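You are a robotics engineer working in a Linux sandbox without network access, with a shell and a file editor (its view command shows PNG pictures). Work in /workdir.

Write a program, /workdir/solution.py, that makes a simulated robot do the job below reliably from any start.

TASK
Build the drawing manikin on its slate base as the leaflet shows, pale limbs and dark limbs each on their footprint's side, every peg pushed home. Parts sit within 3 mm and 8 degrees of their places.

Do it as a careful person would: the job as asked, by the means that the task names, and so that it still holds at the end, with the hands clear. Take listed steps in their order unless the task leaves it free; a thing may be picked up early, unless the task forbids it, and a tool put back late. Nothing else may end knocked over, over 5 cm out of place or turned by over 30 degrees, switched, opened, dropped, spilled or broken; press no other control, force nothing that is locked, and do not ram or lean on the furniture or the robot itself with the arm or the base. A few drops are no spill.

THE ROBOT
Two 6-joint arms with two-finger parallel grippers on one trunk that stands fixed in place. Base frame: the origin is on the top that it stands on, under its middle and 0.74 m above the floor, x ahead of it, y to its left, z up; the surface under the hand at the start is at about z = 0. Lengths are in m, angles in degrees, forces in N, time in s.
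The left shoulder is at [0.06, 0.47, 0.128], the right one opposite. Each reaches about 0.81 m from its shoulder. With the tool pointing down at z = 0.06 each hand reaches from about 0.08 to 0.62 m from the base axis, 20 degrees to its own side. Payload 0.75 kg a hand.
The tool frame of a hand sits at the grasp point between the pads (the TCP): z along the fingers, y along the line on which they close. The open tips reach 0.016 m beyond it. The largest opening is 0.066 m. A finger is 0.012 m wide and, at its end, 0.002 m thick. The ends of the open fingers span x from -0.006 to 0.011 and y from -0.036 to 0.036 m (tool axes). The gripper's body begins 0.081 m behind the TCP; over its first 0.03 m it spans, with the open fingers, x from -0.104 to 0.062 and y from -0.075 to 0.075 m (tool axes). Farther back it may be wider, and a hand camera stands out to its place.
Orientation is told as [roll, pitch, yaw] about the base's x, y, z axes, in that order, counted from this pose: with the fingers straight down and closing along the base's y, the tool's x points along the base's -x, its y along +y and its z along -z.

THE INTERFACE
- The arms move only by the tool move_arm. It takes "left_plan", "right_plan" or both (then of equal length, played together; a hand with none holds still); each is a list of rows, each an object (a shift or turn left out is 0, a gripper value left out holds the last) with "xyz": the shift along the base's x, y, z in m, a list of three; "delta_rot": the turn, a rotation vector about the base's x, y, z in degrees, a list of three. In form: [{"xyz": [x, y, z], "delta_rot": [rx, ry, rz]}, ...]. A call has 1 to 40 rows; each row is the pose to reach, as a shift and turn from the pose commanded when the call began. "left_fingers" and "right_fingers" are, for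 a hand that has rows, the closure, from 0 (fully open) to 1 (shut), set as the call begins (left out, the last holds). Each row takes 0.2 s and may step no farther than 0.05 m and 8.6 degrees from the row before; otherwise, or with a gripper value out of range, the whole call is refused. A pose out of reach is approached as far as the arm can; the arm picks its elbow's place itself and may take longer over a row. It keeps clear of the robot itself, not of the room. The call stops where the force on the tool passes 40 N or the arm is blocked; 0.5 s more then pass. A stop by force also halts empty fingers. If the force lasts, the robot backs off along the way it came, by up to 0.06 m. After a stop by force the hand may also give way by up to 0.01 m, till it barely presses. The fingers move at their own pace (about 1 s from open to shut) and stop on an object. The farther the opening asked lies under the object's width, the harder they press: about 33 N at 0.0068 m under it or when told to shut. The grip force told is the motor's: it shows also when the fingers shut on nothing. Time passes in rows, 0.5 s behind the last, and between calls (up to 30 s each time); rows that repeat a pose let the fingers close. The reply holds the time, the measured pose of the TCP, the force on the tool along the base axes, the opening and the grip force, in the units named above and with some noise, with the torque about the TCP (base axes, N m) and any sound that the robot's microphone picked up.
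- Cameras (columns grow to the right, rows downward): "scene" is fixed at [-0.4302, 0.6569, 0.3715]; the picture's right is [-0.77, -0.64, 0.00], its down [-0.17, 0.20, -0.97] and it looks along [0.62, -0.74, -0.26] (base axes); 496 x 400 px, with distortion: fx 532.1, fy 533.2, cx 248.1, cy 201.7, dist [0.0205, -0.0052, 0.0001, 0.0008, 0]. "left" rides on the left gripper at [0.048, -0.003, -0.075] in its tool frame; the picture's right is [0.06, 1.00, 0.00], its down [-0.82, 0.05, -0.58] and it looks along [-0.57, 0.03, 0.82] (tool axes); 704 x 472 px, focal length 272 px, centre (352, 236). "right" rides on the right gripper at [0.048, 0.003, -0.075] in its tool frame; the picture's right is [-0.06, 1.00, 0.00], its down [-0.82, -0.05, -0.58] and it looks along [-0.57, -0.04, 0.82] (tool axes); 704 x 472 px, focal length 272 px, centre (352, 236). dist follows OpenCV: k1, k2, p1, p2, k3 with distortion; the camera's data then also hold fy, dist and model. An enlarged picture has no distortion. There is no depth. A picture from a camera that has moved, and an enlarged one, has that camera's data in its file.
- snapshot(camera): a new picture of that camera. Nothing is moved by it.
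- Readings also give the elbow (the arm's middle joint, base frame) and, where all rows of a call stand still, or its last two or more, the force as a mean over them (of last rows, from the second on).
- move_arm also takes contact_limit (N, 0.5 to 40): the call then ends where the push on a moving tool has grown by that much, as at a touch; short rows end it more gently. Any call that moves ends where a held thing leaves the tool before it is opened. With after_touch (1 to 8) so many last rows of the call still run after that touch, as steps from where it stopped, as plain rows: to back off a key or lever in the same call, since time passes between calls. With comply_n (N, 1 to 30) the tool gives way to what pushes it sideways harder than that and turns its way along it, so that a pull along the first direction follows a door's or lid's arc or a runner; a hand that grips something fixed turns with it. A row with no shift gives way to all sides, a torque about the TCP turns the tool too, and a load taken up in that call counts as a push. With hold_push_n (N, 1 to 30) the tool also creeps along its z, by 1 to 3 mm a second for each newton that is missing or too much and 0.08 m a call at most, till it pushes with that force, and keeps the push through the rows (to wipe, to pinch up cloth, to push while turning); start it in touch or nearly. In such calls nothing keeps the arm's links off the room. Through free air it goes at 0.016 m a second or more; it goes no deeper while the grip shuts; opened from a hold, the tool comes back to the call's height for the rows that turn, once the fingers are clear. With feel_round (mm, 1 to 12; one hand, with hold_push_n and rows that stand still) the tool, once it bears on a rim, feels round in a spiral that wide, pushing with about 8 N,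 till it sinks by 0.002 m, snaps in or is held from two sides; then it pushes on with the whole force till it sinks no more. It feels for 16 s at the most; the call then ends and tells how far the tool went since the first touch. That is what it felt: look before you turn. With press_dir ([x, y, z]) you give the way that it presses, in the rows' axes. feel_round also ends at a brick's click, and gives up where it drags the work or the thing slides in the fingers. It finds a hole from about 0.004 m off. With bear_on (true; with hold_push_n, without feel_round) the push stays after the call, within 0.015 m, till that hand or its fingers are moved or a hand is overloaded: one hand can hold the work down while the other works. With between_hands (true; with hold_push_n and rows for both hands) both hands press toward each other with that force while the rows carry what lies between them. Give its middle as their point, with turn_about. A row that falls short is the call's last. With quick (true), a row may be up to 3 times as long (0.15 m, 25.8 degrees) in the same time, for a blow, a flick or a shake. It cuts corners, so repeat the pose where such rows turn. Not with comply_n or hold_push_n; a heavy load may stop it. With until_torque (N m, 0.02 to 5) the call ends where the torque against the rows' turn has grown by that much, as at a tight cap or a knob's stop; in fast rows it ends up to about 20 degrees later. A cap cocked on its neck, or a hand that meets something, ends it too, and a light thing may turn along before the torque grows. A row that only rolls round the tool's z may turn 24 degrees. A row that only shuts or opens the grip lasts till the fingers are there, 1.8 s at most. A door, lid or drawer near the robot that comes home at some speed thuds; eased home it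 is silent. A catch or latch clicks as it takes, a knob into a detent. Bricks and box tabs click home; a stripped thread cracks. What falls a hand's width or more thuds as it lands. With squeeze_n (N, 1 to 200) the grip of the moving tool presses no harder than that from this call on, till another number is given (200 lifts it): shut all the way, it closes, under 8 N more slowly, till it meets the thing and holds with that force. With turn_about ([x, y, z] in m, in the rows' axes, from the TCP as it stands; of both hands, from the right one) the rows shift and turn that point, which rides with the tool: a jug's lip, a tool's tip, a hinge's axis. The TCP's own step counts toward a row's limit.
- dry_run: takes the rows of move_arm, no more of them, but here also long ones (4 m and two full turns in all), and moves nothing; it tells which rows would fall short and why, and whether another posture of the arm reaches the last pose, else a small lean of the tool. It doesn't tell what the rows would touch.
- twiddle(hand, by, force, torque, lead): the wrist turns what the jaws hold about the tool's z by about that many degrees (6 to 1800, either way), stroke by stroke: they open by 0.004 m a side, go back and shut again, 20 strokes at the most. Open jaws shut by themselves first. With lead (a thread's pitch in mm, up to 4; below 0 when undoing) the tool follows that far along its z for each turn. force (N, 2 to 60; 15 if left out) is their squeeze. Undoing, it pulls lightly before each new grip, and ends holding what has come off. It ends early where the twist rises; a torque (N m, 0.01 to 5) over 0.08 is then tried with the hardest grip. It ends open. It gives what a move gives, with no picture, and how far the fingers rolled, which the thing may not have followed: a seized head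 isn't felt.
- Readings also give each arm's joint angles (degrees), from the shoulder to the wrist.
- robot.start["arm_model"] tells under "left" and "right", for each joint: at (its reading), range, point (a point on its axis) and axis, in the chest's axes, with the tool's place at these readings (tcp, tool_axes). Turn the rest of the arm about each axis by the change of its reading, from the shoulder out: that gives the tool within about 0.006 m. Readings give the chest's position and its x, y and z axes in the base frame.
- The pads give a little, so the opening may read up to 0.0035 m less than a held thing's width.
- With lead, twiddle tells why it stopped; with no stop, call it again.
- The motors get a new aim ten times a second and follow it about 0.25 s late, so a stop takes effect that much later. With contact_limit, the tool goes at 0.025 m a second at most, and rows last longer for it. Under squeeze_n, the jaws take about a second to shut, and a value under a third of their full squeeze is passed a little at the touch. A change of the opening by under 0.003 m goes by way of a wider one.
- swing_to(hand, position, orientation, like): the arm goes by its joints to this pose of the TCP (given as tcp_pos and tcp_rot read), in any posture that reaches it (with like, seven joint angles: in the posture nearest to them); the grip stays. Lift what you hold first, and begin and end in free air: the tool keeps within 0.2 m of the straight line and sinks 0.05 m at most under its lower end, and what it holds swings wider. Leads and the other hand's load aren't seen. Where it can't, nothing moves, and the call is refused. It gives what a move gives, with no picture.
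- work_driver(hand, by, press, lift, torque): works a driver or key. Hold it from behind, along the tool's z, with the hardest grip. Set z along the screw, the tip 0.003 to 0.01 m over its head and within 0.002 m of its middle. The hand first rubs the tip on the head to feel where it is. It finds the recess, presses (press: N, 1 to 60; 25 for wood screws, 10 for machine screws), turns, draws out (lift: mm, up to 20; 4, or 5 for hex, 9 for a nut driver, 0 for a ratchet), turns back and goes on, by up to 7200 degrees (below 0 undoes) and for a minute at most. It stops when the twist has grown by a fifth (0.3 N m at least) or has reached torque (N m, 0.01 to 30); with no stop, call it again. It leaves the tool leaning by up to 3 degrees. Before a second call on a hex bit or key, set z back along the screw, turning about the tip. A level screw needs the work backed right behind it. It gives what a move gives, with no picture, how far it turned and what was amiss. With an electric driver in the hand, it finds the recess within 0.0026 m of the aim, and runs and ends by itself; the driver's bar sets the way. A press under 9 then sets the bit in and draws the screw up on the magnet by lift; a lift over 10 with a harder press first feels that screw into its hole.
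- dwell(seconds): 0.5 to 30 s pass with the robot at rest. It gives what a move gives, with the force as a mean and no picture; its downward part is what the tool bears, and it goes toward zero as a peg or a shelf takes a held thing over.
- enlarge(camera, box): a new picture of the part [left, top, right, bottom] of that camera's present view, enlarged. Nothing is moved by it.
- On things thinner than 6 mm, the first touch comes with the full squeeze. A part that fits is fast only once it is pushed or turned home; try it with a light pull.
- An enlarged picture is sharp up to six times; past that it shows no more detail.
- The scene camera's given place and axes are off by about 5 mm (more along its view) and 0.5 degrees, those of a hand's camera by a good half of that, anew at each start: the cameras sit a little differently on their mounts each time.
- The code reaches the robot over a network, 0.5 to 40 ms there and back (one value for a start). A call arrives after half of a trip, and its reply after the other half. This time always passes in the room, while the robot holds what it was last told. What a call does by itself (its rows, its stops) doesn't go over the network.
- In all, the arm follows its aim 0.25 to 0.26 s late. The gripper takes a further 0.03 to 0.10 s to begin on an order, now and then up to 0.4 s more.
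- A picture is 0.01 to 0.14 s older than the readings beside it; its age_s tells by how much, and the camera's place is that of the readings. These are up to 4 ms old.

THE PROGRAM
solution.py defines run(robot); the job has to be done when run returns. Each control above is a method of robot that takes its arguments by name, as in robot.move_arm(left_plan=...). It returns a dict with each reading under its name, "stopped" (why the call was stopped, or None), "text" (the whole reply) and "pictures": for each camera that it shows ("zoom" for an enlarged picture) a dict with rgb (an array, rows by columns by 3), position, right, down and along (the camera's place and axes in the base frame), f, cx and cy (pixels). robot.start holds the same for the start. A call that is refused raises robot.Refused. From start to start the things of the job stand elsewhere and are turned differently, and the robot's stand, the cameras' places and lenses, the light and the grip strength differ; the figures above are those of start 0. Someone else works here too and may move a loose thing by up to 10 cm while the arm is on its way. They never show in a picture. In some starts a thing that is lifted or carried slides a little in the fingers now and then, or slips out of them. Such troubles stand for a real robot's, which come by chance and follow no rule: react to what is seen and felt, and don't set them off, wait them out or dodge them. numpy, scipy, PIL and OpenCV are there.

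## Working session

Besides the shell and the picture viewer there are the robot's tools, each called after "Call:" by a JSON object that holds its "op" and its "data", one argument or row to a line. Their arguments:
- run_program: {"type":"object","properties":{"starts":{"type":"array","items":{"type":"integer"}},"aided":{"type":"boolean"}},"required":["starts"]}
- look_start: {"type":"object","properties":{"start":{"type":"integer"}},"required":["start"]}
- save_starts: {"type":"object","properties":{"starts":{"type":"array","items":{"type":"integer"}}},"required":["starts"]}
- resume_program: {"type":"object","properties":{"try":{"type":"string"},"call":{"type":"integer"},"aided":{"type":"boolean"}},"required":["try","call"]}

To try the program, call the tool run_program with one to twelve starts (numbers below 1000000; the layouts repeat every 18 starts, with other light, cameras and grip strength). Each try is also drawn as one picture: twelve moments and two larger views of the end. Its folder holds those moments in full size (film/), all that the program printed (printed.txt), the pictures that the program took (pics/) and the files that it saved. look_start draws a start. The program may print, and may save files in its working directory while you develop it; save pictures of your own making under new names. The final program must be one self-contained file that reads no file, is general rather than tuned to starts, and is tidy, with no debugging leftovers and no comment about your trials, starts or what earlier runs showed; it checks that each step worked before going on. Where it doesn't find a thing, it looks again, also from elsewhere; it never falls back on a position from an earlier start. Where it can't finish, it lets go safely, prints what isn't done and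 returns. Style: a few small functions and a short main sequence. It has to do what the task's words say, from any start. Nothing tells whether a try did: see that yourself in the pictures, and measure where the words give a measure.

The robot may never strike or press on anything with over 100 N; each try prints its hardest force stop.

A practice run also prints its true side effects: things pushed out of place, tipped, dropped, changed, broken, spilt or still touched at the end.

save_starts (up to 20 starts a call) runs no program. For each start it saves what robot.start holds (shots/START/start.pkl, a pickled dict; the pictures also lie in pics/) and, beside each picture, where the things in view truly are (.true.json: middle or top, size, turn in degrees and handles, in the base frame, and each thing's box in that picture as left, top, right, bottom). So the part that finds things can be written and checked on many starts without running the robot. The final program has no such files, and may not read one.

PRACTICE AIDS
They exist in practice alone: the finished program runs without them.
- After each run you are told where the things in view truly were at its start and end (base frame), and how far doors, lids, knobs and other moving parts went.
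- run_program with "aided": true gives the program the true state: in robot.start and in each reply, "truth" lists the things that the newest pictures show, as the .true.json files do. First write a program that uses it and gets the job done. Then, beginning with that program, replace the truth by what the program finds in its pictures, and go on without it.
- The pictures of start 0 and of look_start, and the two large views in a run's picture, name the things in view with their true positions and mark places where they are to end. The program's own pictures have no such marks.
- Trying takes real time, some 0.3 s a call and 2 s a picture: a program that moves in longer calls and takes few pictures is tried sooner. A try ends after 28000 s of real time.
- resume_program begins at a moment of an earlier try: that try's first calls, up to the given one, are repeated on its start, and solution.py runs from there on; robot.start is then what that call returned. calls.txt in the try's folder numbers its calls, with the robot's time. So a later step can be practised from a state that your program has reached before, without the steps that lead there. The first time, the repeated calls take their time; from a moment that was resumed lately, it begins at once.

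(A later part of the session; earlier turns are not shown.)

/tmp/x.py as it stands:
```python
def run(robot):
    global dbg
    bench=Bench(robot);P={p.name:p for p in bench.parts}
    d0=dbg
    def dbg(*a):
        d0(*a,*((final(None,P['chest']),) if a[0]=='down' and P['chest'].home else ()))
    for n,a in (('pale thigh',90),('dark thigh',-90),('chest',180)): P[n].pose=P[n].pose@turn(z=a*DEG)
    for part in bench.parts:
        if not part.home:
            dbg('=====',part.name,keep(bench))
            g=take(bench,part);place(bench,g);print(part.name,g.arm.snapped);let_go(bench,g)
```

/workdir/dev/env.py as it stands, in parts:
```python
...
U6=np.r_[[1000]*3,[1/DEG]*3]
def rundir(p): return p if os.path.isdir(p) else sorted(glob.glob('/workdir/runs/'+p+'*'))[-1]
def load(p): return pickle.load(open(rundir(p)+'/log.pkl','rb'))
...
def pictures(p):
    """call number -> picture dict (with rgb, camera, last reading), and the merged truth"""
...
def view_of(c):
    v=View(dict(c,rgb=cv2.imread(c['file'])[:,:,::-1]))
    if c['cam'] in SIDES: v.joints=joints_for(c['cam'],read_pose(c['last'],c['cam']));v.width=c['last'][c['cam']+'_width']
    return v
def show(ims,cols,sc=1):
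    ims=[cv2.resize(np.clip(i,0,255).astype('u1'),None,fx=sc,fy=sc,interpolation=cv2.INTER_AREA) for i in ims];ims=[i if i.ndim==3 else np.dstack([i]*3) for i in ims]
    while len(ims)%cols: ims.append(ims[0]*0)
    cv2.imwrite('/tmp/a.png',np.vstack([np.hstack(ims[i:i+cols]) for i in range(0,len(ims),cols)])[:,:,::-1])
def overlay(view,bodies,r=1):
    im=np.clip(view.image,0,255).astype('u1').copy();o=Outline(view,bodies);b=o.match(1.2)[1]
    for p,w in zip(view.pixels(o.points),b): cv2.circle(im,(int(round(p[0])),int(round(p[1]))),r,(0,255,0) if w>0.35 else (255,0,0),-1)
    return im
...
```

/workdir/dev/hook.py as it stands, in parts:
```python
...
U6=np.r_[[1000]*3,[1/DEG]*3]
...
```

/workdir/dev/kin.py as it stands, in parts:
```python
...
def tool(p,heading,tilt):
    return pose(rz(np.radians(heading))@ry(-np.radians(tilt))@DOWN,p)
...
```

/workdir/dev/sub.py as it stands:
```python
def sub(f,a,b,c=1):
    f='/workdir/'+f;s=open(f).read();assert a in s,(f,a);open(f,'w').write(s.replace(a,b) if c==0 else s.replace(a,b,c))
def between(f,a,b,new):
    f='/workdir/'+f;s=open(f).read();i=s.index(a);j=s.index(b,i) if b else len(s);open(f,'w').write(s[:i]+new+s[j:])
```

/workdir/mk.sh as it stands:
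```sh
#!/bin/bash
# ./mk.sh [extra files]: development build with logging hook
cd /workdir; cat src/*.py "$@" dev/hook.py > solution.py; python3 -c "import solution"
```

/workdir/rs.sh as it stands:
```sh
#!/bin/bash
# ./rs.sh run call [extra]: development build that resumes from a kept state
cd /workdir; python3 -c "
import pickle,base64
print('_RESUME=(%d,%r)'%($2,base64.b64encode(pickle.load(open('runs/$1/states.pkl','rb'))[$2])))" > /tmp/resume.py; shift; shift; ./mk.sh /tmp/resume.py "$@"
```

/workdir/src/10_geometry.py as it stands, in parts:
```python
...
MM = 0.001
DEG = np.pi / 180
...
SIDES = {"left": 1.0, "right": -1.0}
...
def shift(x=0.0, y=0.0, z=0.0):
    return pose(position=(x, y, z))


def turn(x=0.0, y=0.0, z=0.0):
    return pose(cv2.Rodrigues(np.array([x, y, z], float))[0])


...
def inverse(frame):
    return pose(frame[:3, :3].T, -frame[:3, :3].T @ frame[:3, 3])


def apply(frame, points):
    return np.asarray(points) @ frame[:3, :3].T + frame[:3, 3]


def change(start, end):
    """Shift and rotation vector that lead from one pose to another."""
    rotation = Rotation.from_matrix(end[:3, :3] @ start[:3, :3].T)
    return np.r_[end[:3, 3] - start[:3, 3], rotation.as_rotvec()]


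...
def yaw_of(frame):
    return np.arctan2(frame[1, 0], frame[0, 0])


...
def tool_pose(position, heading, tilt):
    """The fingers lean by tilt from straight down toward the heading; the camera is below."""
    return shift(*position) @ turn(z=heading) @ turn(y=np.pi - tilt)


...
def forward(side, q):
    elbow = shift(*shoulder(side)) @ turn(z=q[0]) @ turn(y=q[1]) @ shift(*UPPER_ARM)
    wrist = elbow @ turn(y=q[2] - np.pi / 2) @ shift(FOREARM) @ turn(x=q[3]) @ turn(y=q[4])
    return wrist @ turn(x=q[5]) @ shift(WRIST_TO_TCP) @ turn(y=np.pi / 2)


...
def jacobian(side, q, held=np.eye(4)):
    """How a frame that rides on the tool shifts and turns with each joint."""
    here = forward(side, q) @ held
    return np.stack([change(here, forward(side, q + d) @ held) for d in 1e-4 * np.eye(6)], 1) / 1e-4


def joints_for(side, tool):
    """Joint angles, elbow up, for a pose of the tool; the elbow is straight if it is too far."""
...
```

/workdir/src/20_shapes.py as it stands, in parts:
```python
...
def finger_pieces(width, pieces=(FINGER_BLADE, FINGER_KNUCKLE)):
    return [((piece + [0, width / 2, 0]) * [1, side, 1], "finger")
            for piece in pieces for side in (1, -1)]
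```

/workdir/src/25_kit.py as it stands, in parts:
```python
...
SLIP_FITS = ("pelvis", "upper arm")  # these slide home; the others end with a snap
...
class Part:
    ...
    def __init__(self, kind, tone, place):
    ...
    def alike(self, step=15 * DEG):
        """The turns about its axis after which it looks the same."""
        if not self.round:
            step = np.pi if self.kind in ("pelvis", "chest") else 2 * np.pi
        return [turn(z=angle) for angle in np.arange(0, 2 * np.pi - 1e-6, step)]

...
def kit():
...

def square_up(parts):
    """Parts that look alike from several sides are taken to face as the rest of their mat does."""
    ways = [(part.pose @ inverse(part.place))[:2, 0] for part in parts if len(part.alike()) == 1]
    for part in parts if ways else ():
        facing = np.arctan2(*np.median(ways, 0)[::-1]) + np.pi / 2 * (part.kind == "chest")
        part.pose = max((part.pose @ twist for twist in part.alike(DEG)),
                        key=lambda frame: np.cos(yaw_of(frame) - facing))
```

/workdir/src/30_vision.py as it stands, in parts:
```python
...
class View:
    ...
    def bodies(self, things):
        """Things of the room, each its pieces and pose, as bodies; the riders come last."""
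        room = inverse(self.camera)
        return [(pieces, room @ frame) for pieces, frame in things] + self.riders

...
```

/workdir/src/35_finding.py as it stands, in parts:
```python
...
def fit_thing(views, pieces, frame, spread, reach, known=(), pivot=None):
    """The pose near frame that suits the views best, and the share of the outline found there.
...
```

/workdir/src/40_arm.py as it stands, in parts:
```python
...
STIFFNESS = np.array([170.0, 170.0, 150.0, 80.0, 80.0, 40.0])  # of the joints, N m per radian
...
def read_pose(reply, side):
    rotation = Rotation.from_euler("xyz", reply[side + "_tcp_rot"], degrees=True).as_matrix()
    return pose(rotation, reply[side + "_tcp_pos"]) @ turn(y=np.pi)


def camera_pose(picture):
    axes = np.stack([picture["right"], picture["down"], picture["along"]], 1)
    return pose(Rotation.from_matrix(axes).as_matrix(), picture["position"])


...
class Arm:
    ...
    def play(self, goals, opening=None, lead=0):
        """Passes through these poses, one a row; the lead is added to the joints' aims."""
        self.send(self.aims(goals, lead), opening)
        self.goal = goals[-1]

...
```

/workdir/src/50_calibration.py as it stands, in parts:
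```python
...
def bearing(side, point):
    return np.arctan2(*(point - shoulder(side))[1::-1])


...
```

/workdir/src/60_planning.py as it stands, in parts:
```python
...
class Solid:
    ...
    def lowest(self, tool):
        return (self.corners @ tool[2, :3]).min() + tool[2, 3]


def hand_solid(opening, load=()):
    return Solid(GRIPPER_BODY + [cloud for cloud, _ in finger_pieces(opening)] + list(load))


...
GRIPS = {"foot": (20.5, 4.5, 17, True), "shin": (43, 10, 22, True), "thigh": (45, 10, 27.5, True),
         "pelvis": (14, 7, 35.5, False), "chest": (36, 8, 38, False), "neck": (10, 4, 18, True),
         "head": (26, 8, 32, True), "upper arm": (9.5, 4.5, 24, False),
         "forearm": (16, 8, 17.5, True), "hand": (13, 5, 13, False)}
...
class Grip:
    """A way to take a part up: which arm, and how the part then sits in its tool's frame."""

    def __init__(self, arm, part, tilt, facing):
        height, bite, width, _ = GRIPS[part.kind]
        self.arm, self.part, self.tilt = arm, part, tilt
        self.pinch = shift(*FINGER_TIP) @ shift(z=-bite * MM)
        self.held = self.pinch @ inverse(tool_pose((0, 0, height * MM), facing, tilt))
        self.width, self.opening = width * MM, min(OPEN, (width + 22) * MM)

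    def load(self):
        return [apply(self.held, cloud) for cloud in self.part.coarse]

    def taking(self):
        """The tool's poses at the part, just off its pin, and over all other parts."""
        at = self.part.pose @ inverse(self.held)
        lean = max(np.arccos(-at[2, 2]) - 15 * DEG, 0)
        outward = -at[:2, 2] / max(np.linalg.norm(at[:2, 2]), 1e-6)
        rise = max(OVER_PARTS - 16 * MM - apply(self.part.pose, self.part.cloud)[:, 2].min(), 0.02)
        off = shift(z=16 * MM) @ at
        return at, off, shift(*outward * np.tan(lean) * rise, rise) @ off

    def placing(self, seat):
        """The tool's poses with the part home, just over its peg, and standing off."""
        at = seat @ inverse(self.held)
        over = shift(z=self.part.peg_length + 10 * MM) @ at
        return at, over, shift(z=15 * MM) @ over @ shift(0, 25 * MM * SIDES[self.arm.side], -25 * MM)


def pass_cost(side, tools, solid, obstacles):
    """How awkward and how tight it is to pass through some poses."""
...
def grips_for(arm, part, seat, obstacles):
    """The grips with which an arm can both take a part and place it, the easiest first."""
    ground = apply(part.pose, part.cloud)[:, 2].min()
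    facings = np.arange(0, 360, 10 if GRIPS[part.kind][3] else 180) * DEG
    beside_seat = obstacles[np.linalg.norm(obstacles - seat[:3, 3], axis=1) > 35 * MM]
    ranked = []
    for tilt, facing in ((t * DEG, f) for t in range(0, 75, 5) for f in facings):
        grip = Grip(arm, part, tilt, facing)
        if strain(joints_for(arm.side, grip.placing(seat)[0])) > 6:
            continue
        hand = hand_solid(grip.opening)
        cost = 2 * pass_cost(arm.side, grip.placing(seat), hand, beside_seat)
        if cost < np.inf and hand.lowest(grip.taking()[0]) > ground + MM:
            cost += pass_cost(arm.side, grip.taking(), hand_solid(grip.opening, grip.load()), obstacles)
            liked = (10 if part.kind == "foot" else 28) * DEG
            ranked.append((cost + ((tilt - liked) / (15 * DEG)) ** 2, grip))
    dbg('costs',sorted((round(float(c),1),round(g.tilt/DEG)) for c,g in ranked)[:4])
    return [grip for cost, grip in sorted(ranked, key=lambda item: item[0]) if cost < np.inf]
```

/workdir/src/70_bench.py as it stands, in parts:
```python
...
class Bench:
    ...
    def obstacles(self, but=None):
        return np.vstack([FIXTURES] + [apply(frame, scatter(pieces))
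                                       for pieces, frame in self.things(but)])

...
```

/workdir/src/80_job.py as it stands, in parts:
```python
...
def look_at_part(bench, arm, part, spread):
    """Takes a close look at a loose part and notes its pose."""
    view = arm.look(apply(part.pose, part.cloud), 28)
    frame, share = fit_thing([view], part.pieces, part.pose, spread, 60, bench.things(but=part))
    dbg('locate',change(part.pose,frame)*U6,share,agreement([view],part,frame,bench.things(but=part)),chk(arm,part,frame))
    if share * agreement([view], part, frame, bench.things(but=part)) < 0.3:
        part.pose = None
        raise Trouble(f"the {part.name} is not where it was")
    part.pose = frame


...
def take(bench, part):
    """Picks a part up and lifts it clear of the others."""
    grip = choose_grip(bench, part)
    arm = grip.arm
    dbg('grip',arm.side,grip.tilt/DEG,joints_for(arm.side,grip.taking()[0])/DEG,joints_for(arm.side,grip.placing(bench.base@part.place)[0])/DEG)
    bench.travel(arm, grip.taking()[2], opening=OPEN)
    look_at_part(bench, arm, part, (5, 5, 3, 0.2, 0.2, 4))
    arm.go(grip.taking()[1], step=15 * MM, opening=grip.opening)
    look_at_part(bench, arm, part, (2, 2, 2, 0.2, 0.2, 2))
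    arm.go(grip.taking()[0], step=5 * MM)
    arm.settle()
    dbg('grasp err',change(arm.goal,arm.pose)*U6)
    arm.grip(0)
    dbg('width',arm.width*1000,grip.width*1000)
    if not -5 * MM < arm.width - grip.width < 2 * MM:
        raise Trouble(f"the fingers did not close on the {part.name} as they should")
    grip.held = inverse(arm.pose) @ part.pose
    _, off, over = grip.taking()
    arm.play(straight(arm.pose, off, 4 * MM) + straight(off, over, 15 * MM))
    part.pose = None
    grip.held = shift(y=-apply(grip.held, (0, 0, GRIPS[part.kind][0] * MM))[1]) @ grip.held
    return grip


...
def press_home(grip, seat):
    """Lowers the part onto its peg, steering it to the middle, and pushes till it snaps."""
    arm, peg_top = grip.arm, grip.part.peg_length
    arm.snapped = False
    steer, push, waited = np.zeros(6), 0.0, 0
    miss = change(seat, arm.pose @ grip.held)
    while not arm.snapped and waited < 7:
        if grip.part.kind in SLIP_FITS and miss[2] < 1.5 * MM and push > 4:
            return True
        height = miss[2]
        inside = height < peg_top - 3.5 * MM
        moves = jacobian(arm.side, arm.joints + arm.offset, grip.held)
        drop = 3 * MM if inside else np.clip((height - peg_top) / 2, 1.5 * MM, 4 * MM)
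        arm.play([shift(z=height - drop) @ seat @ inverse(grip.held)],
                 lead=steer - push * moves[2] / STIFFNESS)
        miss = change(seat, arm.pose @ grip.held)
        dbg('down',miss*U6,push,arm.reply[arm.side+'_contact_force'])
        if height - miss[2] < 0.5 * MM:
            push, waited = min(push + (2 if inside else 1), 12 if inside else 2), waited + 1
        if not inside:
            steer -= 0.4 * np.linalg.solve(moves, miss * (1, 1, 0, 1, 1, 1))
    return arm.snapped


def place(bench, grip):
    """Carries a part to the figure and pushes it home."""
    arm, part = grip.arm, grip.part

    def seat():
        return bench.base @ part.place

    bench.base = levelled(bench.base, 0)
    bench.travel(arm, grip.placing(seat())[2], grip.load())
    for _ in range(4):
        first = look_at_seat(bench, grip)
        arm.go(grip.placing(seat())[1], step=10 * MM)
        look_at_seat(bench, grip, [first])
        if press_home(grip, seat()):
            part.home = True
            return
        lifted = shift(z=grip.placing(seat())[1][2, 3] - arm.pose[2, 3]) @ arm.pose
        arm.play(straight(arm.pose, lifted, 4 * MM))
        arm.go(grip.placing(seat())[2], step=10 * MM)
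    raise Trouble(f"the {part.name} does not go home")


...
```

```bash
cd /workdir && awk '/===== neck/,0' runs/025_start25/dbg.txt | grep -v route | cut -c1-170 | head -32; cat > /tmp/t.py <<'E'
exec(open('/workdir/dev/env.py').read())
# reach of the head's place
for by in (-.07,0,.07):
  for bx in (.15,.21):
    o=[]
    for tilt in (20,30,40,50,60):
        p=np.array([bx,by,.33+.026+.035]);q=joints_for('right',tool_pose(p,bearing('right',p),tilt*DEG));o.append('%d:%s'%(tilt,np.round(q[[1,2,4]]/DEG)))
    print(bx,by,*o)
for p in ((.071,-.297),(.04,-.339),(.103,-.269)):
  p=np.r_[p,.035]
  for sw in (0,45,-45,90,-90):
    print(p,sw,*['%d:%s'%(tilt,np.round(joints_for('right',tool_pose(p,bearing('right',p)+sw*DEG,tilt*DEG))[:5]/DEG)) for tilt in (10,20,30,45)])
E
python3 /tmp/t.py
```

```text
[110] ===== neck 264
[110] costs [(2.4, 25), (2.7, 30), (2.8, 30), (3.3, 30)]
[124] grip left 40.00 [-123.74    0.28  144.35   29.16   68.81 -153.96] [-91.11  16.63  56.14  37.66  93.08 -66.38]
[127] locate [-3.72  0.3   1.27 -0.04 -0.07 -2.44] 0.84 0.98 vs truth [ 2.  -1.7  0.9 -0.  -0.1 -3.2] tilt 0
[129] locate [ 0.56 -0.28 -0.79 -0.03 -0.02  0.56] 0.86 0.98 vs truth [ 2.6 -2.   0.1 -0.1 -0.1 -2.6] tilt 0
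[131] grasp err [-0.19 -0.76 -0.08 -0.11 -0.03  0.03]
[132] width 16.90 18.00
[135] figure [-2.31  1.42 -0.11 -0.2   0.06  0.07] 0.90
[135] held [-1.29  0.15  0.44  0.53 -0.06 -0.42] 0.88
[137] figure [ 0.13 -0.08 -0.01  0.1   0.26 -0.02] 0.89
[137] held [-0.08 -0.04  0.12  0.08  0.19 -0.07] 0.87
[138] down [-0.14  0.5  13.35 -0.02  0.31  0.21] 0.00 [-1.1, -18.5, 9.6] TRUE [  0.    0.    0.8 180. ] tilt 0
[139] down [-0.52 -0.5  10.79 -0.09  0.13 -0.27] 0.00 [-0.8, -19.8, 9.5] TRUE [  0.    0.    0.8 180. ] tilt 0
[140] down [ 0.4   0.32  9.8  -0.18 -0.14  0.23] 0.00 [-0.5, -19.2, 10.9] TRUE [  0.    0.    0.8 180. ] tilt 0
[141] down [-1.36 -0.77  6.36  0.08  0.39 -0.4 ] 0.00 [0.8, -0.1, -0.4] TRUE [  0.3  -1.    0.8 180. ] tilt 1
[142] down [-0.67 -0.52  2.55  0.17  0.17 -0.06] 0.00 [-0.6, -19.6, 9.1] TRUE [  0.3  -1.    0.8 180. ] tilt 0
[143] down [-0.15  0.07  1.39 -0.12  0.07 -0.05] 0.00 [-1.3, -18.4, 9.6] TRUE [ -0.6  -1.3   0.8 180. ] tilt 0
[144] down [ 0.18  0.26  1.43 -0.4  -0.04 -0.03] 0.00 [-1.0, -17.4, 10.2] TRUE [ -1.   -0.3   0.8 180. ] tilt 0
[145] NOTE move_arm {'heard': 'snap'}
[145] down [ 0.53  0.64  0.44 -0.21 -0.42  0.03] 2.00 [-1.6, -4.4, 12.5] TRUE [ -1.   -0.3   0.8 180. ] tilt 0
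[149] check [ 0.07 -0.01 -0.04 -0.11 -0.38 -1.32] 0.87 0.85 TRUE [0.  0.  0.8 3. ] tilt 0
[150] ===== head 304
[150] costs [(10.9, 45), (11.4, 50), (14.1, 55), (16.3, 50)]
[155] costs [(inf, 30), (inf, 30), (inf, 30), (inf, 30)]
[155] Traceback (most recent call last):
  File "solution.py", line 1356, in run
    _START[0]=_slim(proxy.start);_run(proxy)
                                 ~~~~^^^^^^^
  File "solution.py", line 1279, in run
    g=take(bench,part);place(bench,g);print(part.name,g.arm.snapped);let_go(bench,g)
  File "solution.py", line 1143, in take
    grip = choose_grip(bench, part)
0.15 -0.07 20:[  5.  53. 102.] 30:[-3. 67. 86.] 40:[-11.  79.  72.] 50:[-17.  90.  57.] 60:[-22. 100.  42.]
0.21 -0.07 20:[  9.  47. 103.] 30:[ 0. 63. 87.] 40:[-7. 76. 72.] 50:[-14.  87.  57.] 60:[-19.  97.  41.]
0.15 0 20:[ 31.  11. 118.] 30:[12. 46. 91.] 40:[ 3. 64. 73.] 50:[-4. 77. 57.] 60:[-9. 88. 41.]
0.21 0 20:[ 32.  11. 117.] 30:[17. 40. 94.] 40:[ 6. 59. 74.] 50:[-1. 73. 58.] 60:[-6. 85. 41.]
0.15 0.07 20:[ 36.  11. 113.] 30:[ 35.  11. 104.] 40:[21. 37. 82.] 50:[11. 58. 61.] 60:[ 4. 72. 43.]
0.21 0.07 20:[ 36.  11. 112.] 30:[ 35.  11. 103.] 40:[27. 27. 86.] 50:[14. 54. 62.] 60:[ 7. 69. 44.]
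[ 0.07 -0.3   0.04] 0 10:[ 86. -30. 158.   0.  42.] 20:[ 86. -37. 164.   0.  33.] 30:[ 86. -45. 171.   0.  25.] 45:[ 86. -56. 180.   0.  11.]
[ 0.07 -0.3   0.04] 45 10:[ 77. -26. 156.  11.  45.] 20:[ 65. -29. 160.  27.  44.] 30:[ 52. -28. 163.  42.  47.] 45:[ 33. -17. 166.  57.  57.]
[ 0.07 -0.3   0.04] -45 10:[ 96. -26. 156. -11.  45.] 20:[107. -29. 160. -27.  44.] 30:[121. -28. 163. -42.  47.] 45:[140. -17. 166. -57.  57.]
[ 0.07 -0.3   0.04] 90 10:[ 75. -20. 152.  13.  51.] 20:[ 65. -16. 151.  23.  55.] 30:[ 56. -11. 150.  30.  61.] 45:[ 47.   0. 147.  36.  70.]
[ 0.07 -0.3   0.04] -90 10:[ 98. -20. 152. -13.  51.] 20:[108. -16. 151. -23.  55.] 30:[116. -11. 150. -30.  61.] 45:[126.   0. 147. -36.  70.]
[ 0.04 -0.34  0.04] 0 10:[ 99. -42. 164.  -0.  48.] 20:[ 99. -53. 169.   0.  44.] 30:[ 99. -67. 175.  -0.  42.] 45:[-81. -79. 182.  -0. 122.]
[ 0.04 -0.34  0.04] 45 10:[ 86. -38. 162.  11.  51.] 20:[ 69. -40. 165.  25.  52.] 30:[ 50. -37. 168.  36.  58.] 45:[ 27. -22. 169.  44.  65.]
[ 0.04 -0.34  0.04] -45 10:[111. -38. 162. -11.  51.] 20:[129. -40. 165. -25.  52.] 30:[147. -37. 168. -36.  58.] 45:[171. -22. 169. -44.  65.]
[ 0.04 -0.34  0.04] 90 10:[ 84. -30. 158.  12.  55.] 20:[ 71. -25. 157.  21.  59.] 30:[ 62. -18. 156.  26.  63.] 45:[ 52.  -4. 153.  31.  71.]
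[ 0.04 -0.34  0.04] -90 10:[113. -30. 158. -12.  55.] 20:[126. -25. 157. -21.  59.] 30:[136. -18. 156. -26.  63.] 45:[146.  -4. 153. -31.  71.]
[ 0.1  -0.27  0.04] 0 10:[ 78. -22. 153.  -0.  39.] 20:[ 78. -28. 159.   0.  29.] 30:[ 78. -33. 166.   0.  17.] 45:[ 78. -36. 176. 180.   5.]
[ 0.1  -0.27  0.04] 45 10:[ 70. -19. 151.  12.  43.] 20:[ 61. -21. 155.  28.  40.] 30:[ 50. -21. 158.  45.  42.] 45:[ 35. -13. 162.  64.  52.]
[ 0.1  -0.27  0.04] -45 10:[ 86. -19. 151. -12.  43.] 20:[ 95. -21. 155. -28.  40.] 30:[106. -21. 158. -45.  42.] 45:[121. -13. 162. -64.  52.]
[ 0.1  -0.27  0.04] 90 10:[ 68. -14. 146.  13.  50.] 20:[ 60. -11. 145.  24.  54.] 30:[ 52.  -6. 144.  31.  60.] 45:[ 43.   4. 142.  39.  69.]
[ 0.1  -0.27  0.04] -90 10:[ 88. -14. 146. -13.  50.] 20:[ 96. -11. 145. -24.  54.] 30:[104.  -6. 144. -31.  60.] 45:[112.   4. 142. -39.  69.]
```

```bash
cd /workdir && python3 - <<'E'
exec(open('/workdir/dev/sub.py').read())
between('src/25_kit.py','def square_up',None,'')
between('src/70_bench.py','                    part.pose = frame\n',None,'''                    part.pose = max((frame @ twist for twist in part.alike()),
                                    key=lambda turned: turned[0, 0] - turned[1, 0])


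''')
f='src/60_planning.py'
sub(f,'def __init__(self, arm, part, tilt, facing):','def __init__(self, arm, part, tilt, facing, twist=np.eye(4), seating=np.eye(4)):')
sub(f,'self.arm, self.part, self.tilt = arm, part, tilt','self.arm, self.part, self.tilt, self.twist, self.seating = arm, part, tilt, twist, seating')
sub(f,'at = self.part.pose @ inverse','at = self.part.pose @ self.twist @ inverse')
sub(f,'at = seat @ inverse(self.held)','at = seat @ self.seating @ inverse(self.held)')
between(f,'    facings = ',"    dbg('costs'",'''    facings = [0] if part.round else np.arange(0, 360, 10 if GRIPS[part.kind][3] else 180) * DEG
    beside_seat = obstacles[np.linalg.norm(obstacles - seat[:3, 3], axis=1) > 35 * MM]
    liked = (10 if part.kind == "foot" else 28) * DEG
    ranked = []
    for tilt, facing in ((t * DEG, f) for t in range(0, 75, 5) for f in facings):
        grips = [Grip(arm, part, tilt, facing, seating=twist) for twist in part.alike()]
        hand, laden = hand_solid(grips[0].opening), hand_solid(grips[0].opening, grips[0].load())
        places = [pass_cost(arm.side, grip.placing(seat), hand, beside_seat) for grip in grips]
        for twist in part.alike() if min(places) < np.inf else ():
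            grip = Grip(arm, part, tilt, facing, twist, grips[np.argmin(places)].seating)
            if hand.lowest(grip.taking()[0]) > ground + MM:
                cost = 2 * min(places) + pass_cost(arm.side, grip.taking(), laden, obstacles)
                about_face = not part.round and twist[0, 0] * grip.seating[0, 0] < 0
                ranked.append((cost + ((tilt - liked) / (15 * DEG)) ** 2 + 5 * about_face, grip))
''')
sub('src/80_job.py','grip.held = inverse(arm.pose) @ part.pose\n','grip.held = inverse(arm.pose) @ part.pose @ grip.twist\n')
sub('src/80_job.py','if press_home(grip, seat()):','if press_home(grip, seat() @ grip.seating):')
E
sed -i '/for n,a in/d' /tmp/x.py; ./rs.sh 025_start25 304 /tmp/x.py
```

```text
(no output)
```

Call:
{"op": "resume_program", "data": {
  "try": "025_start25",
  "call": 304,
  "aided": true
}}

```text
start 25: the program ran to its end; ended at 440 s after 31 calls; force stops 0; side effects: doll head is still touched; picture: runs/026_start25/film.png
truly, at the start (base frame, m): manikin base middle [0.169, 0.004, 0.015], turned -108.0 degrees; pale manikin upper arm middle [0.123, 0.245, 0.022], turned 102.0 degrees; pale manikin hand middle [0.069, 0.232, 0.028], turned -78.0 degrees; dark manikin upper arm middle [0.122, -0.222, 0.022], turned -87.0 degrees; dark manikin forearm middle [0.173, -0.146, 0.042], turned -87.0 degrees; dark manikin hand middle [0.067, -0.224, 0.028], turned 93.0 degrees; manikin pelvis middle [0.212, 0.331, 0.039], turned -78.0 degrees; pale manikin foot middle [0.073, 0.164, 0.027], turned -78.0 degrees; pale manikin shin middle [0.193, 0.25, 0.051], turned -78.0 degrees; pale manikin thigh middle [0.254, 0.201, 0.053], turned -78.0 degrees; dark manikin foot middle [0.054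, -0.157, 0.027], turned -87.0 degrees; dark manikin shin middle [0.192, -0.21, 0.051], turned -87.0 degrees; dark manikin thigh middle [0.239, -0.147, 0.053], turned -87.0 degrees; manikin chest middle [0.231, -0.283, 0.045], turned 3.0 degrees; manikin neck middle [0.055, 0.304, 0.023], turned -78.0 degrees; manikin head middle [0.071, -0.297, 0.031], turned -87.0 degrees
truly, at the end (base frame, m): manikin base middle [0.169, 0.004, 0.015], turned -108.0 degrees; pale manikin upper arm middle [0.122, 0.244, 0.022], turned 102.0 degrees; pale manikin forearm middle [0.191, 0.183, 0.042], turned -78.0 degrees; pale manikin hand middle [0.068, 0.231, 0.028], turned -78.0 degrees; dark manikin upper arm middle [0.122, -0.223, 0.022], turned -87.0 degrees; dark manikin forearm middle [0.173, -0.146, 0.042], turned -87.0 degrees; dark manikin hand middle [0.067, -0.224, 0.028], turned 93.0 degrees; manikin pelvis middle [0.188, -0.017, 0.278], turned -108.0 degrees; pale manikin foot middle [0.165, 0.023, 0.04], turned -108.0 degrees; pale manikin shin middle [0.174, 0.02, 0.09], turned -108.0 degrees; pale manikin thigh middle [0.174, 0.02, 0.167], turned 162.0 degrees; dark manikin foot middle [0.154, -0.009, 0.04], turned -108.0 degrees; dark manikin shin middle [0.164, -0.012, 0.09], turned -109.0 degrees; dark manikin thigh middle [0.164, -0.012, 0.167], turned -17.0 degrees; manikin chest middle [0.188, -0.017, 0.334], turned 72.0 degrees; manikin neck middle [0.188, -0.017, 0.374], turned -105.0 degrees
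Traceback (most recent call last):
  File "solution.py", line 1346, in run
    _START[0]=_slim(proxy.start);_run(proxy)
                                 ~~~~^^^^^^^
  File "solution.py", line 1269, in run
    g=take(bench,part);place(bench,g);print(part.name,g.arm.snapped);let_go(bench,g)
                       ~~~~~^^^^^^^^^
  File "solution.py", line 1217, in place
    first = look_at_seat(bench, grip)
  File "solution.py", line 1169, in look_at_seat
    raise Trouble("the figure is not where it was")
<run_path>.Trouble: the figure is not where it was
```

```bash
cd /workdir && cat > dev/d.py <<'E'
"""d.py run [from-part [to-part]]: compact view of dbg.txt"""
import sys,re,glob
run=sorted(glob.glob('/workdir/runs/'+sys.argv[1]+'*'))[0];on=len(sys.argv)<3;o=[]
def flush():
    if o: print('   ',' | '.join(o));o.clear()
for l in open(run+'/dbg.txt'):
    if '=====' in l:
        if not on and sys.argv[2] in l: on=True
        elif on and len(sys.argv)>3 and sys.argv[3] in l: break
    if not on or '] route' in l or 'grasp err' in l: continue
    if '] down' in l:
        n=re.findall(r'-?\d+\.?\d*',l);o.append(('' if o else '[%s] '%n[0])+'%.1f,%.1f,%.1f p%d F%d'%tuple(float(n[i]) for i in(1,2,3,7,10))+(' t'+n[-1] if 'tilt' in l and n[-1]!='0' else ''));continue
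    if "'heard': 'snap'" in l: o.append('SNAP');continue
    flush();print(re.sub(r'(\.\d)\d(?=[^\[]*\])',r'\1',re.sub(r' +',' ',l.rstrip()))[:150])
flush()
E
python3 dev/d.py 026 | grep -v "locate\|costs"
```

```text
[0] ===== head 304
[1] grip right 35.00 [ 52.5 -6.9 145.5 27.7 68.5 -147.5] [77.6 6.0 62.7 -2.9 76.5 5.3 ]
[10] width 30.00 32.00
[13] figure [ 5.6 -1.0 0.0 -0.0 0.1 -0.0] 0.87
[13] held [-0.1 -0.0 -0.2 1.6 -1.2 -0.9 ] 0.83
[15] figure [-0.0 0.1 -0.0 -0.0 0.1 -0.1] 0.87
[15] held [ 0.0 -0.0 -0.0 0.0 -0.1 0.0] 0.86
    [16] 0.8,0.7,14.1 p0 F11 | -0.1,0.4,12.2 p0 F13 | -0.2,-0.2,10.9 p0 F12 | 0.6,0.5,9.3 p0 F10 | 0.0,-0.3,8.4 p0 F13 | 0.1,0.3,8.2 p0 F5 | -0.2,-0.6,7.2 p1 F0 | -0.4,-0.9,7.0 p1 F2 | -0.5,-0.9,7.1 p2 F4 | -0.3,-0.8,6.9 p2 F9 | 0.3,-0.1,6.8 p2 F9 | 0.2,-0.1,6.7 p4 F17 | 0.0,-0.7,6.2 p6 F19
[31] figure [ 4.5 -1.2 -0.3 -0.0 -0.0 0.0] 0.10
[31] Traceback (most recent call last):
 File "solution.py", line 1346, in run
 _START[0]=_slim(proxy.start);_run(proxy)
 ~~~~^^^^^^^
 File "solution.py", line 1269, in run
 g=take(bench,part);place(bench,g);print(part.name,g.arm.snapped);let_go(bench,g)
 ~~~~~^^^^^^^^^
 File "solution.py", line 1217, in place
 first = look_at_seat(bench, grip)
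 File "solution.py", line 1169, in look_at_seat
 raise Trouble("the figure is not where it was")
<run_path>.Trouble: the figure is not where it was

[31] real 40.03 cpu 3.48
```

```bash
cd /workdir && cat > dev/tr.py <<'E'
"""tr.py run from to name.. : truth of named things in the manikin base's frame (mm; origin of the part), per call"""
exec(open('/workdir/dev/env.py').read())
D=load(sys.argv[1]);T={t['name']:t for t in D['start'].get('truth',[])}
S=pickle.load(open(rundir(sys.argv[1])+'/states.pkl','rb'))
if S: T.update(pickle.loads(S[min(S)])['truth'])
for n,l in enumerate(D['log'][:int(sys.argv[3])]):
    r=l.get('reply',{});T.update({t['name']:t for t in r.get('truth',[])})
    if n+1>=int(sys.argv[2]):
        b=T['manikin base'];B=inverse(shift(*b['centre'][:2])@turn(z=b['yaw']*DEG))
        print(n+1,r.get('heard',''),*[r.get(s+'_width') for s in SIDES if s+'_plan' in l['kw']],*['%s %s y%d t%d;'%(t['name'][-5:],np.round(apply(B,t['centre'])*1e3,1),t['yaw']-b['yaw'],t['tilt']) for t in r.get('truth',[]) if t['name'].replace('manikin ','') in sys.argv[4:]])
E
python3 dev/tr.py 026 15 30 head neck; python3 dev/ov.py 026 3 0.6 13 15 p31
```

```text
15   neck [  0.  -0. 327.] y3 t0;
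16  0.03  neck [  0.  -0. 327.] y3 t0;
17  0.03  neck [  0.  -0. 327.] y3 t0;
18  0.03  neck [  0.3  -1.  327. ] y3 t0;
19  0.03  neck [  0.  -0. 327.] y3 t0;
20  0.03  neck [  1.3  -0.6 327. ] y3 t0;
21  0.03  neck [  0.3  -1.  327. ] y3 t0;
22  0.03  neck [  1.3  -0.6 327. ] y3 t0;
23  0.03  neck [  1.3  -0.6 327. ] y3 t1;
24  0.03  neck [  1.3  -0.6 327. ] y3 t1;
25  0.03  neck [  1.3  -0.6 327. ] y3 t0;
26  0.03  neck [  0.3  -1.  327. ] y3 t0;
27  0.03  neck [  0.3  -1.  327. ] y3 t0;
28  0.03  neck [  1.3  -0.6 327. ] y3 t0;
29  0.03  neck [  1.3  -0.6 339. ] y3 t0;
30  0.03  neck [ 14.1  24.6 374. ] y3 t0;
```

View /tmp/a.png

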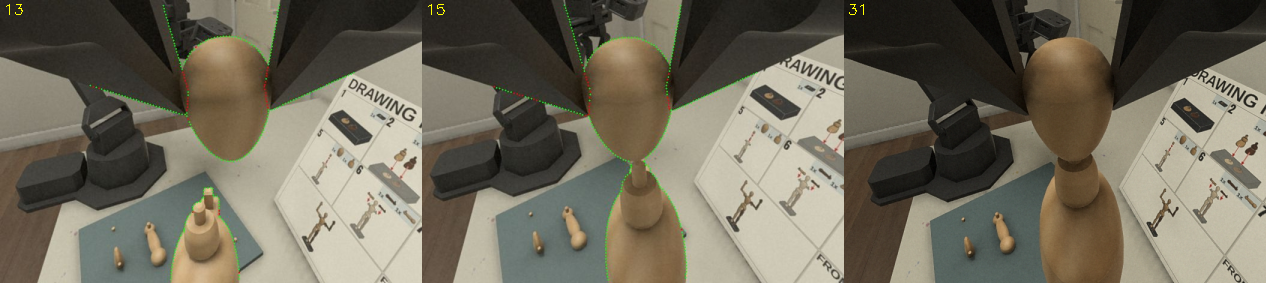

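```bash
cd /workdir && rm /tmp/a.png; ls runs/026_start25/film; python3 -c "
import cv2,glob,numpy as np
f=sorted(glob.glob('runs/026_start25/film/*'));a=cv2.imread('runs/026_start25/film.png')
b=cv2.imread([x for x in f if 'png' in x or 'jpg' in x][11]);print(b.shape)
cv2.imwrite('/tmp/a.png',np.hstack([cv2.resize(b[0:200,170:330],None,fx=2.5,fy=2.5,interpolation=cv2.INTER_CUBIC),cv2.resize(a[600:1000,660:1260],None,fx=1.25,fy=1.25)]))"
```

```text
00_212s.png
01_225s.png
02_252s.png
03_266s.png
04_280s.png
05_295s.png
06_330s.png
07_348s.png
08_368s.png
09_388s.png
10_431s.png
11_440s.png
(400, 640, 3)
```

View /tmp/a.png

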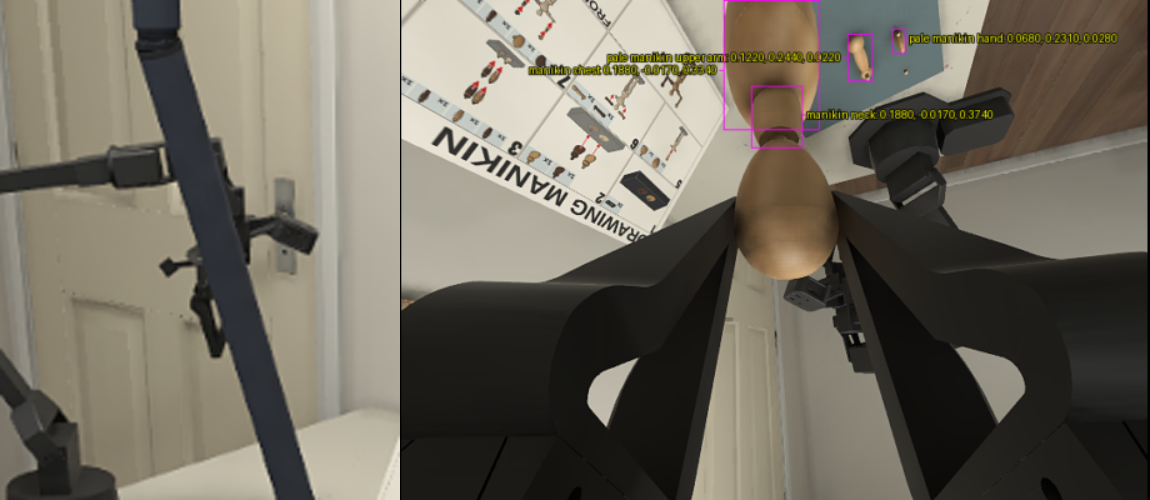

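```bash
cd /workdir && cat >> dev/env.py <<'E'
def state(p):
    S=pickle.load(open(rundir(p)+'/states.pkl','rb'));return {k:pickle.loads(v) for k,v in S.items()}
def cal_view(c,S):
    """calibrated view of a logged picture; .tool = tool pose"""
    side=c['cam'];a=S['arms'][list(SIDES).index(side)];v=view_of(c);st=S['start']
    told=inverse(forward(side,joints_for(side,read_pose(st,side))))@camera_pose(st['pictures'][side])
    v.tool=forward(side,joints_for(side,camera_pose(c)@inverse(told))+a['offset']);v.camera=v.tool@a['mount'];v.white=a['white'];v.riders=[(finger_pieces(v.width),inverse(a['mount']))];return v
PARTS={p.name:p for p in kit()}
E
cat > /tmp/t.py <<'E'
exec(open('/workdir/dev/env.py').read())
P,truth,D=pictures('026');S=state('026')[304]
v=cal_view(P[31],S);H=PARTS['head']
head=v.tool@Grip(None,H,35*DEG,0).held
body=[(apply(PARTS[n].place,c),t) for n in('neck','chest') for c,t in PARTS[n].pieces]
B=shift(*head[:3,3])@shift(z=-.336)@turn(z=yaw_of(S['bench']['base']))
B,s=fit_thing([v],body,B,(3,3,4,.3,.3,3),40,[(H.pieces,head)]);print(s)
for sp in (1.5,5,15):
    h,s=fit_thing([v],H.pieces,head,(3,3,3,sp,sp,sp),30,[(body,B)]);print(sp,s,change(B@H.place,h)[:3]*1e3,h[:2,2]/DEG)
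show([overlay(v,v.bodies([(H.pieces,h),(body,B)]))[::-1,::-1][30:400,200:500]],1,1.5)
E
python3 /tmp/t.py
```

```text
0.8929911032492495
1.5 0.854730041351436 [ 0.16 -0.16  5.41] [0.57 1.01]
5 0.8412798942176014 [ 0.23 -0.06  5.47] [0.23 0.29]
15 0.8414934236196003 [ 0.26 -0.02  5.48] [0.12 0.12]
```

View /tmp/a.png

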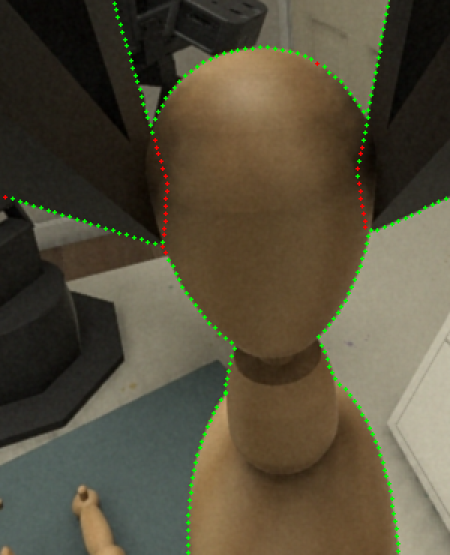

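```bash
cd /workdir && python3 - <<'E'
exec(open('/workdir/dev/sub.py').read())
between('src/80_job.py','    steer, push, waited','def place','''    steer, push, waited = np.zeros(6), 0.0, 0
    miss = change(seat, arm.pose @ grip.held)
    while not arm.snapped and waited < 3:
        height = miss[2]
        inside = height < peg_top - 2 * MM
        moves = jacobian(arm.side, arm.joints + arm.offset, grip.held)
        drop = 3 * MM if inside else np.clip((height - peg_top) / 2, 1.5 * MM, 4 * MM)
        arm.play([shift(z=height - drop) @ seat @ inverse(grip.held)],
                 lead=steer - push * moves[2] / STIFFNESS)
        miss = change(seat, arm.pose @ grip.held)
        dbg('down',miss*U6,push,arm.reply[arm.side+'_contact_force'])
        slipped_home = grip.part.kind in SLIP_FITS and miss[2] < 1.5 * MM
        most = 10 if inside and not slipped_home else 2
        if height - miss[2] < 0.5 * MM:
            push, waited = push + 1, waited + (push >= most)
        push = min(push, most)
        if not inside:
            steer -= 0.4 * np.linalg.solve(moves, miss * (1, 1, 0, 1, 1, 1))
    return arm.snapped or slipped_home


''')
E
./rs.sh 025_start25 304 /tmp/x.py
```

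```text
(no output)
```

Call:
{"op": "resume_program", "data": {
  "try": "025_start25",
  "call": 304,
  "aided": true
}}

```text
start 25: the program ran to its end; ended at 633 s after 202 calls; force stops 0; side effects: doll pale forearm is still touched; picture: runs/027_start25/film.png
truly, at the start (base frame, m): manikin base middle [0.169, 0.004, 0.015], turned -108.0 degrees; pale manikin upper arm middle [0.123, 0.245, 0.022], turned 102.0 degrees; pale manikin hand middle [0.069, 0.232, 0.028], turned -78.0 degrees; dark manikin upper arm middle [0.122, -0.222, 0.022], turned -87.0 degrees; dark manikin forearm middle [0.173, -0.146, 0.042], turned -87.0 degrees; dark manikin hand middle [0.067, -0.224, 0.028], turned 93.0 degrees; manikin pelvis middle [0.212, 0.331, 0.039], turned -78.0 degrees; pale manikin foot middle [0.073, 0.164, 0.027], turned -78.0 degrees; pale manikin shin middle [0.193, 0.25, 0.051], turned -78.0 degrees; pale manikin thigh middle [0.254, 0.201, 0.053], turned -78.0 degrees; dark manikin foot middle [0.054, -0.157, 0.027], turned -87.0 degrees; dark manikin shin middle [0.192, -0.21, 0.051], turned -87.0 degrees; dark manikin thigh middle [0.239, -0.147, 0.053], turned -87.0 degrees; manikin chest middle [0.231, -0.283, 0.045], turned 3.0 degrees; manikin neck middle [0.055, 0.304, 0.023], turned -78.0 degrees; manikin head middle [0.071, -0.297, 0.031], turned -87.0 degrees
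truly, at the end (base frame, m): manikin base middle [0.169, 0.003, 0.015], turned -108.0 degrees; pale manikin upper arm middle [0.251, 0.063, 0.02], turned 90.0 degrees; pale manikin forearm middle [0.209, 0.136, 0.39], turned -113.0 degrees; pale manikin hand middle [0.068, 0.231, 0.028], turned -78.0 degrees; dark manikin upper arm middle [0.244, -0.068, 0.012], turned -164.0 degrees; dark manikin forearm middle [0.173, -0.146, 0.042], turned -87.0 degrees; dark manikin hand middle [0.068, -0.225, 0.028], turned 93.0 degrees; manikin pelvis middle [0.289, 0.022, 0.018], turned -164.0 degrees; pale manikin foot middle [0.165, 0.023, 0.04], turned -109.0 degrees; pale manikin shin middle [0.174, 0.019, 0.09], turned -108.0 degrees; pale manikin thigh middle [0.174, 0.019, 0.167], turned 162.0 degrees; dark manikin foot middle [0.154, -0.01, 0.04], turned -108.0 degrees; dark manikin shin middle [0.164, -0.013, 0.09], turned -109.0 degrees; dark manikin thigh middle [0.164, -0.013, 0.167], turned -17.0 degrees; manikin chest middle [0.304, -0.032, 0.019], turned 16.0 degrees; manikin neck middle [0.315, -0.071, 0.019], turned -164.0 degrees
head True
pale upper arm False
dark upper arm False
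Traceback (most recent call last):
  File "solution.py", line 1347, in run
    _START[0]=_slim(proxy.start);_run(proxy)
                                 ~~~~^^^^^^^
  File "solution.py", line 1270, in run
    g=take(bench,part);place(bench,g);print(part.name,g.arm.snapped);let_go(bench,g)
                       ~~~~~^^^^^^^^^
  File "solution.py", line 1218, in place
    first = look_at_seat(bench, grip)
  File "solution.py", line 1169, in look_at_seat
    raise Trouble("the figure is not where it was")
<run_path>.Trouble: the figure is not where it was
```

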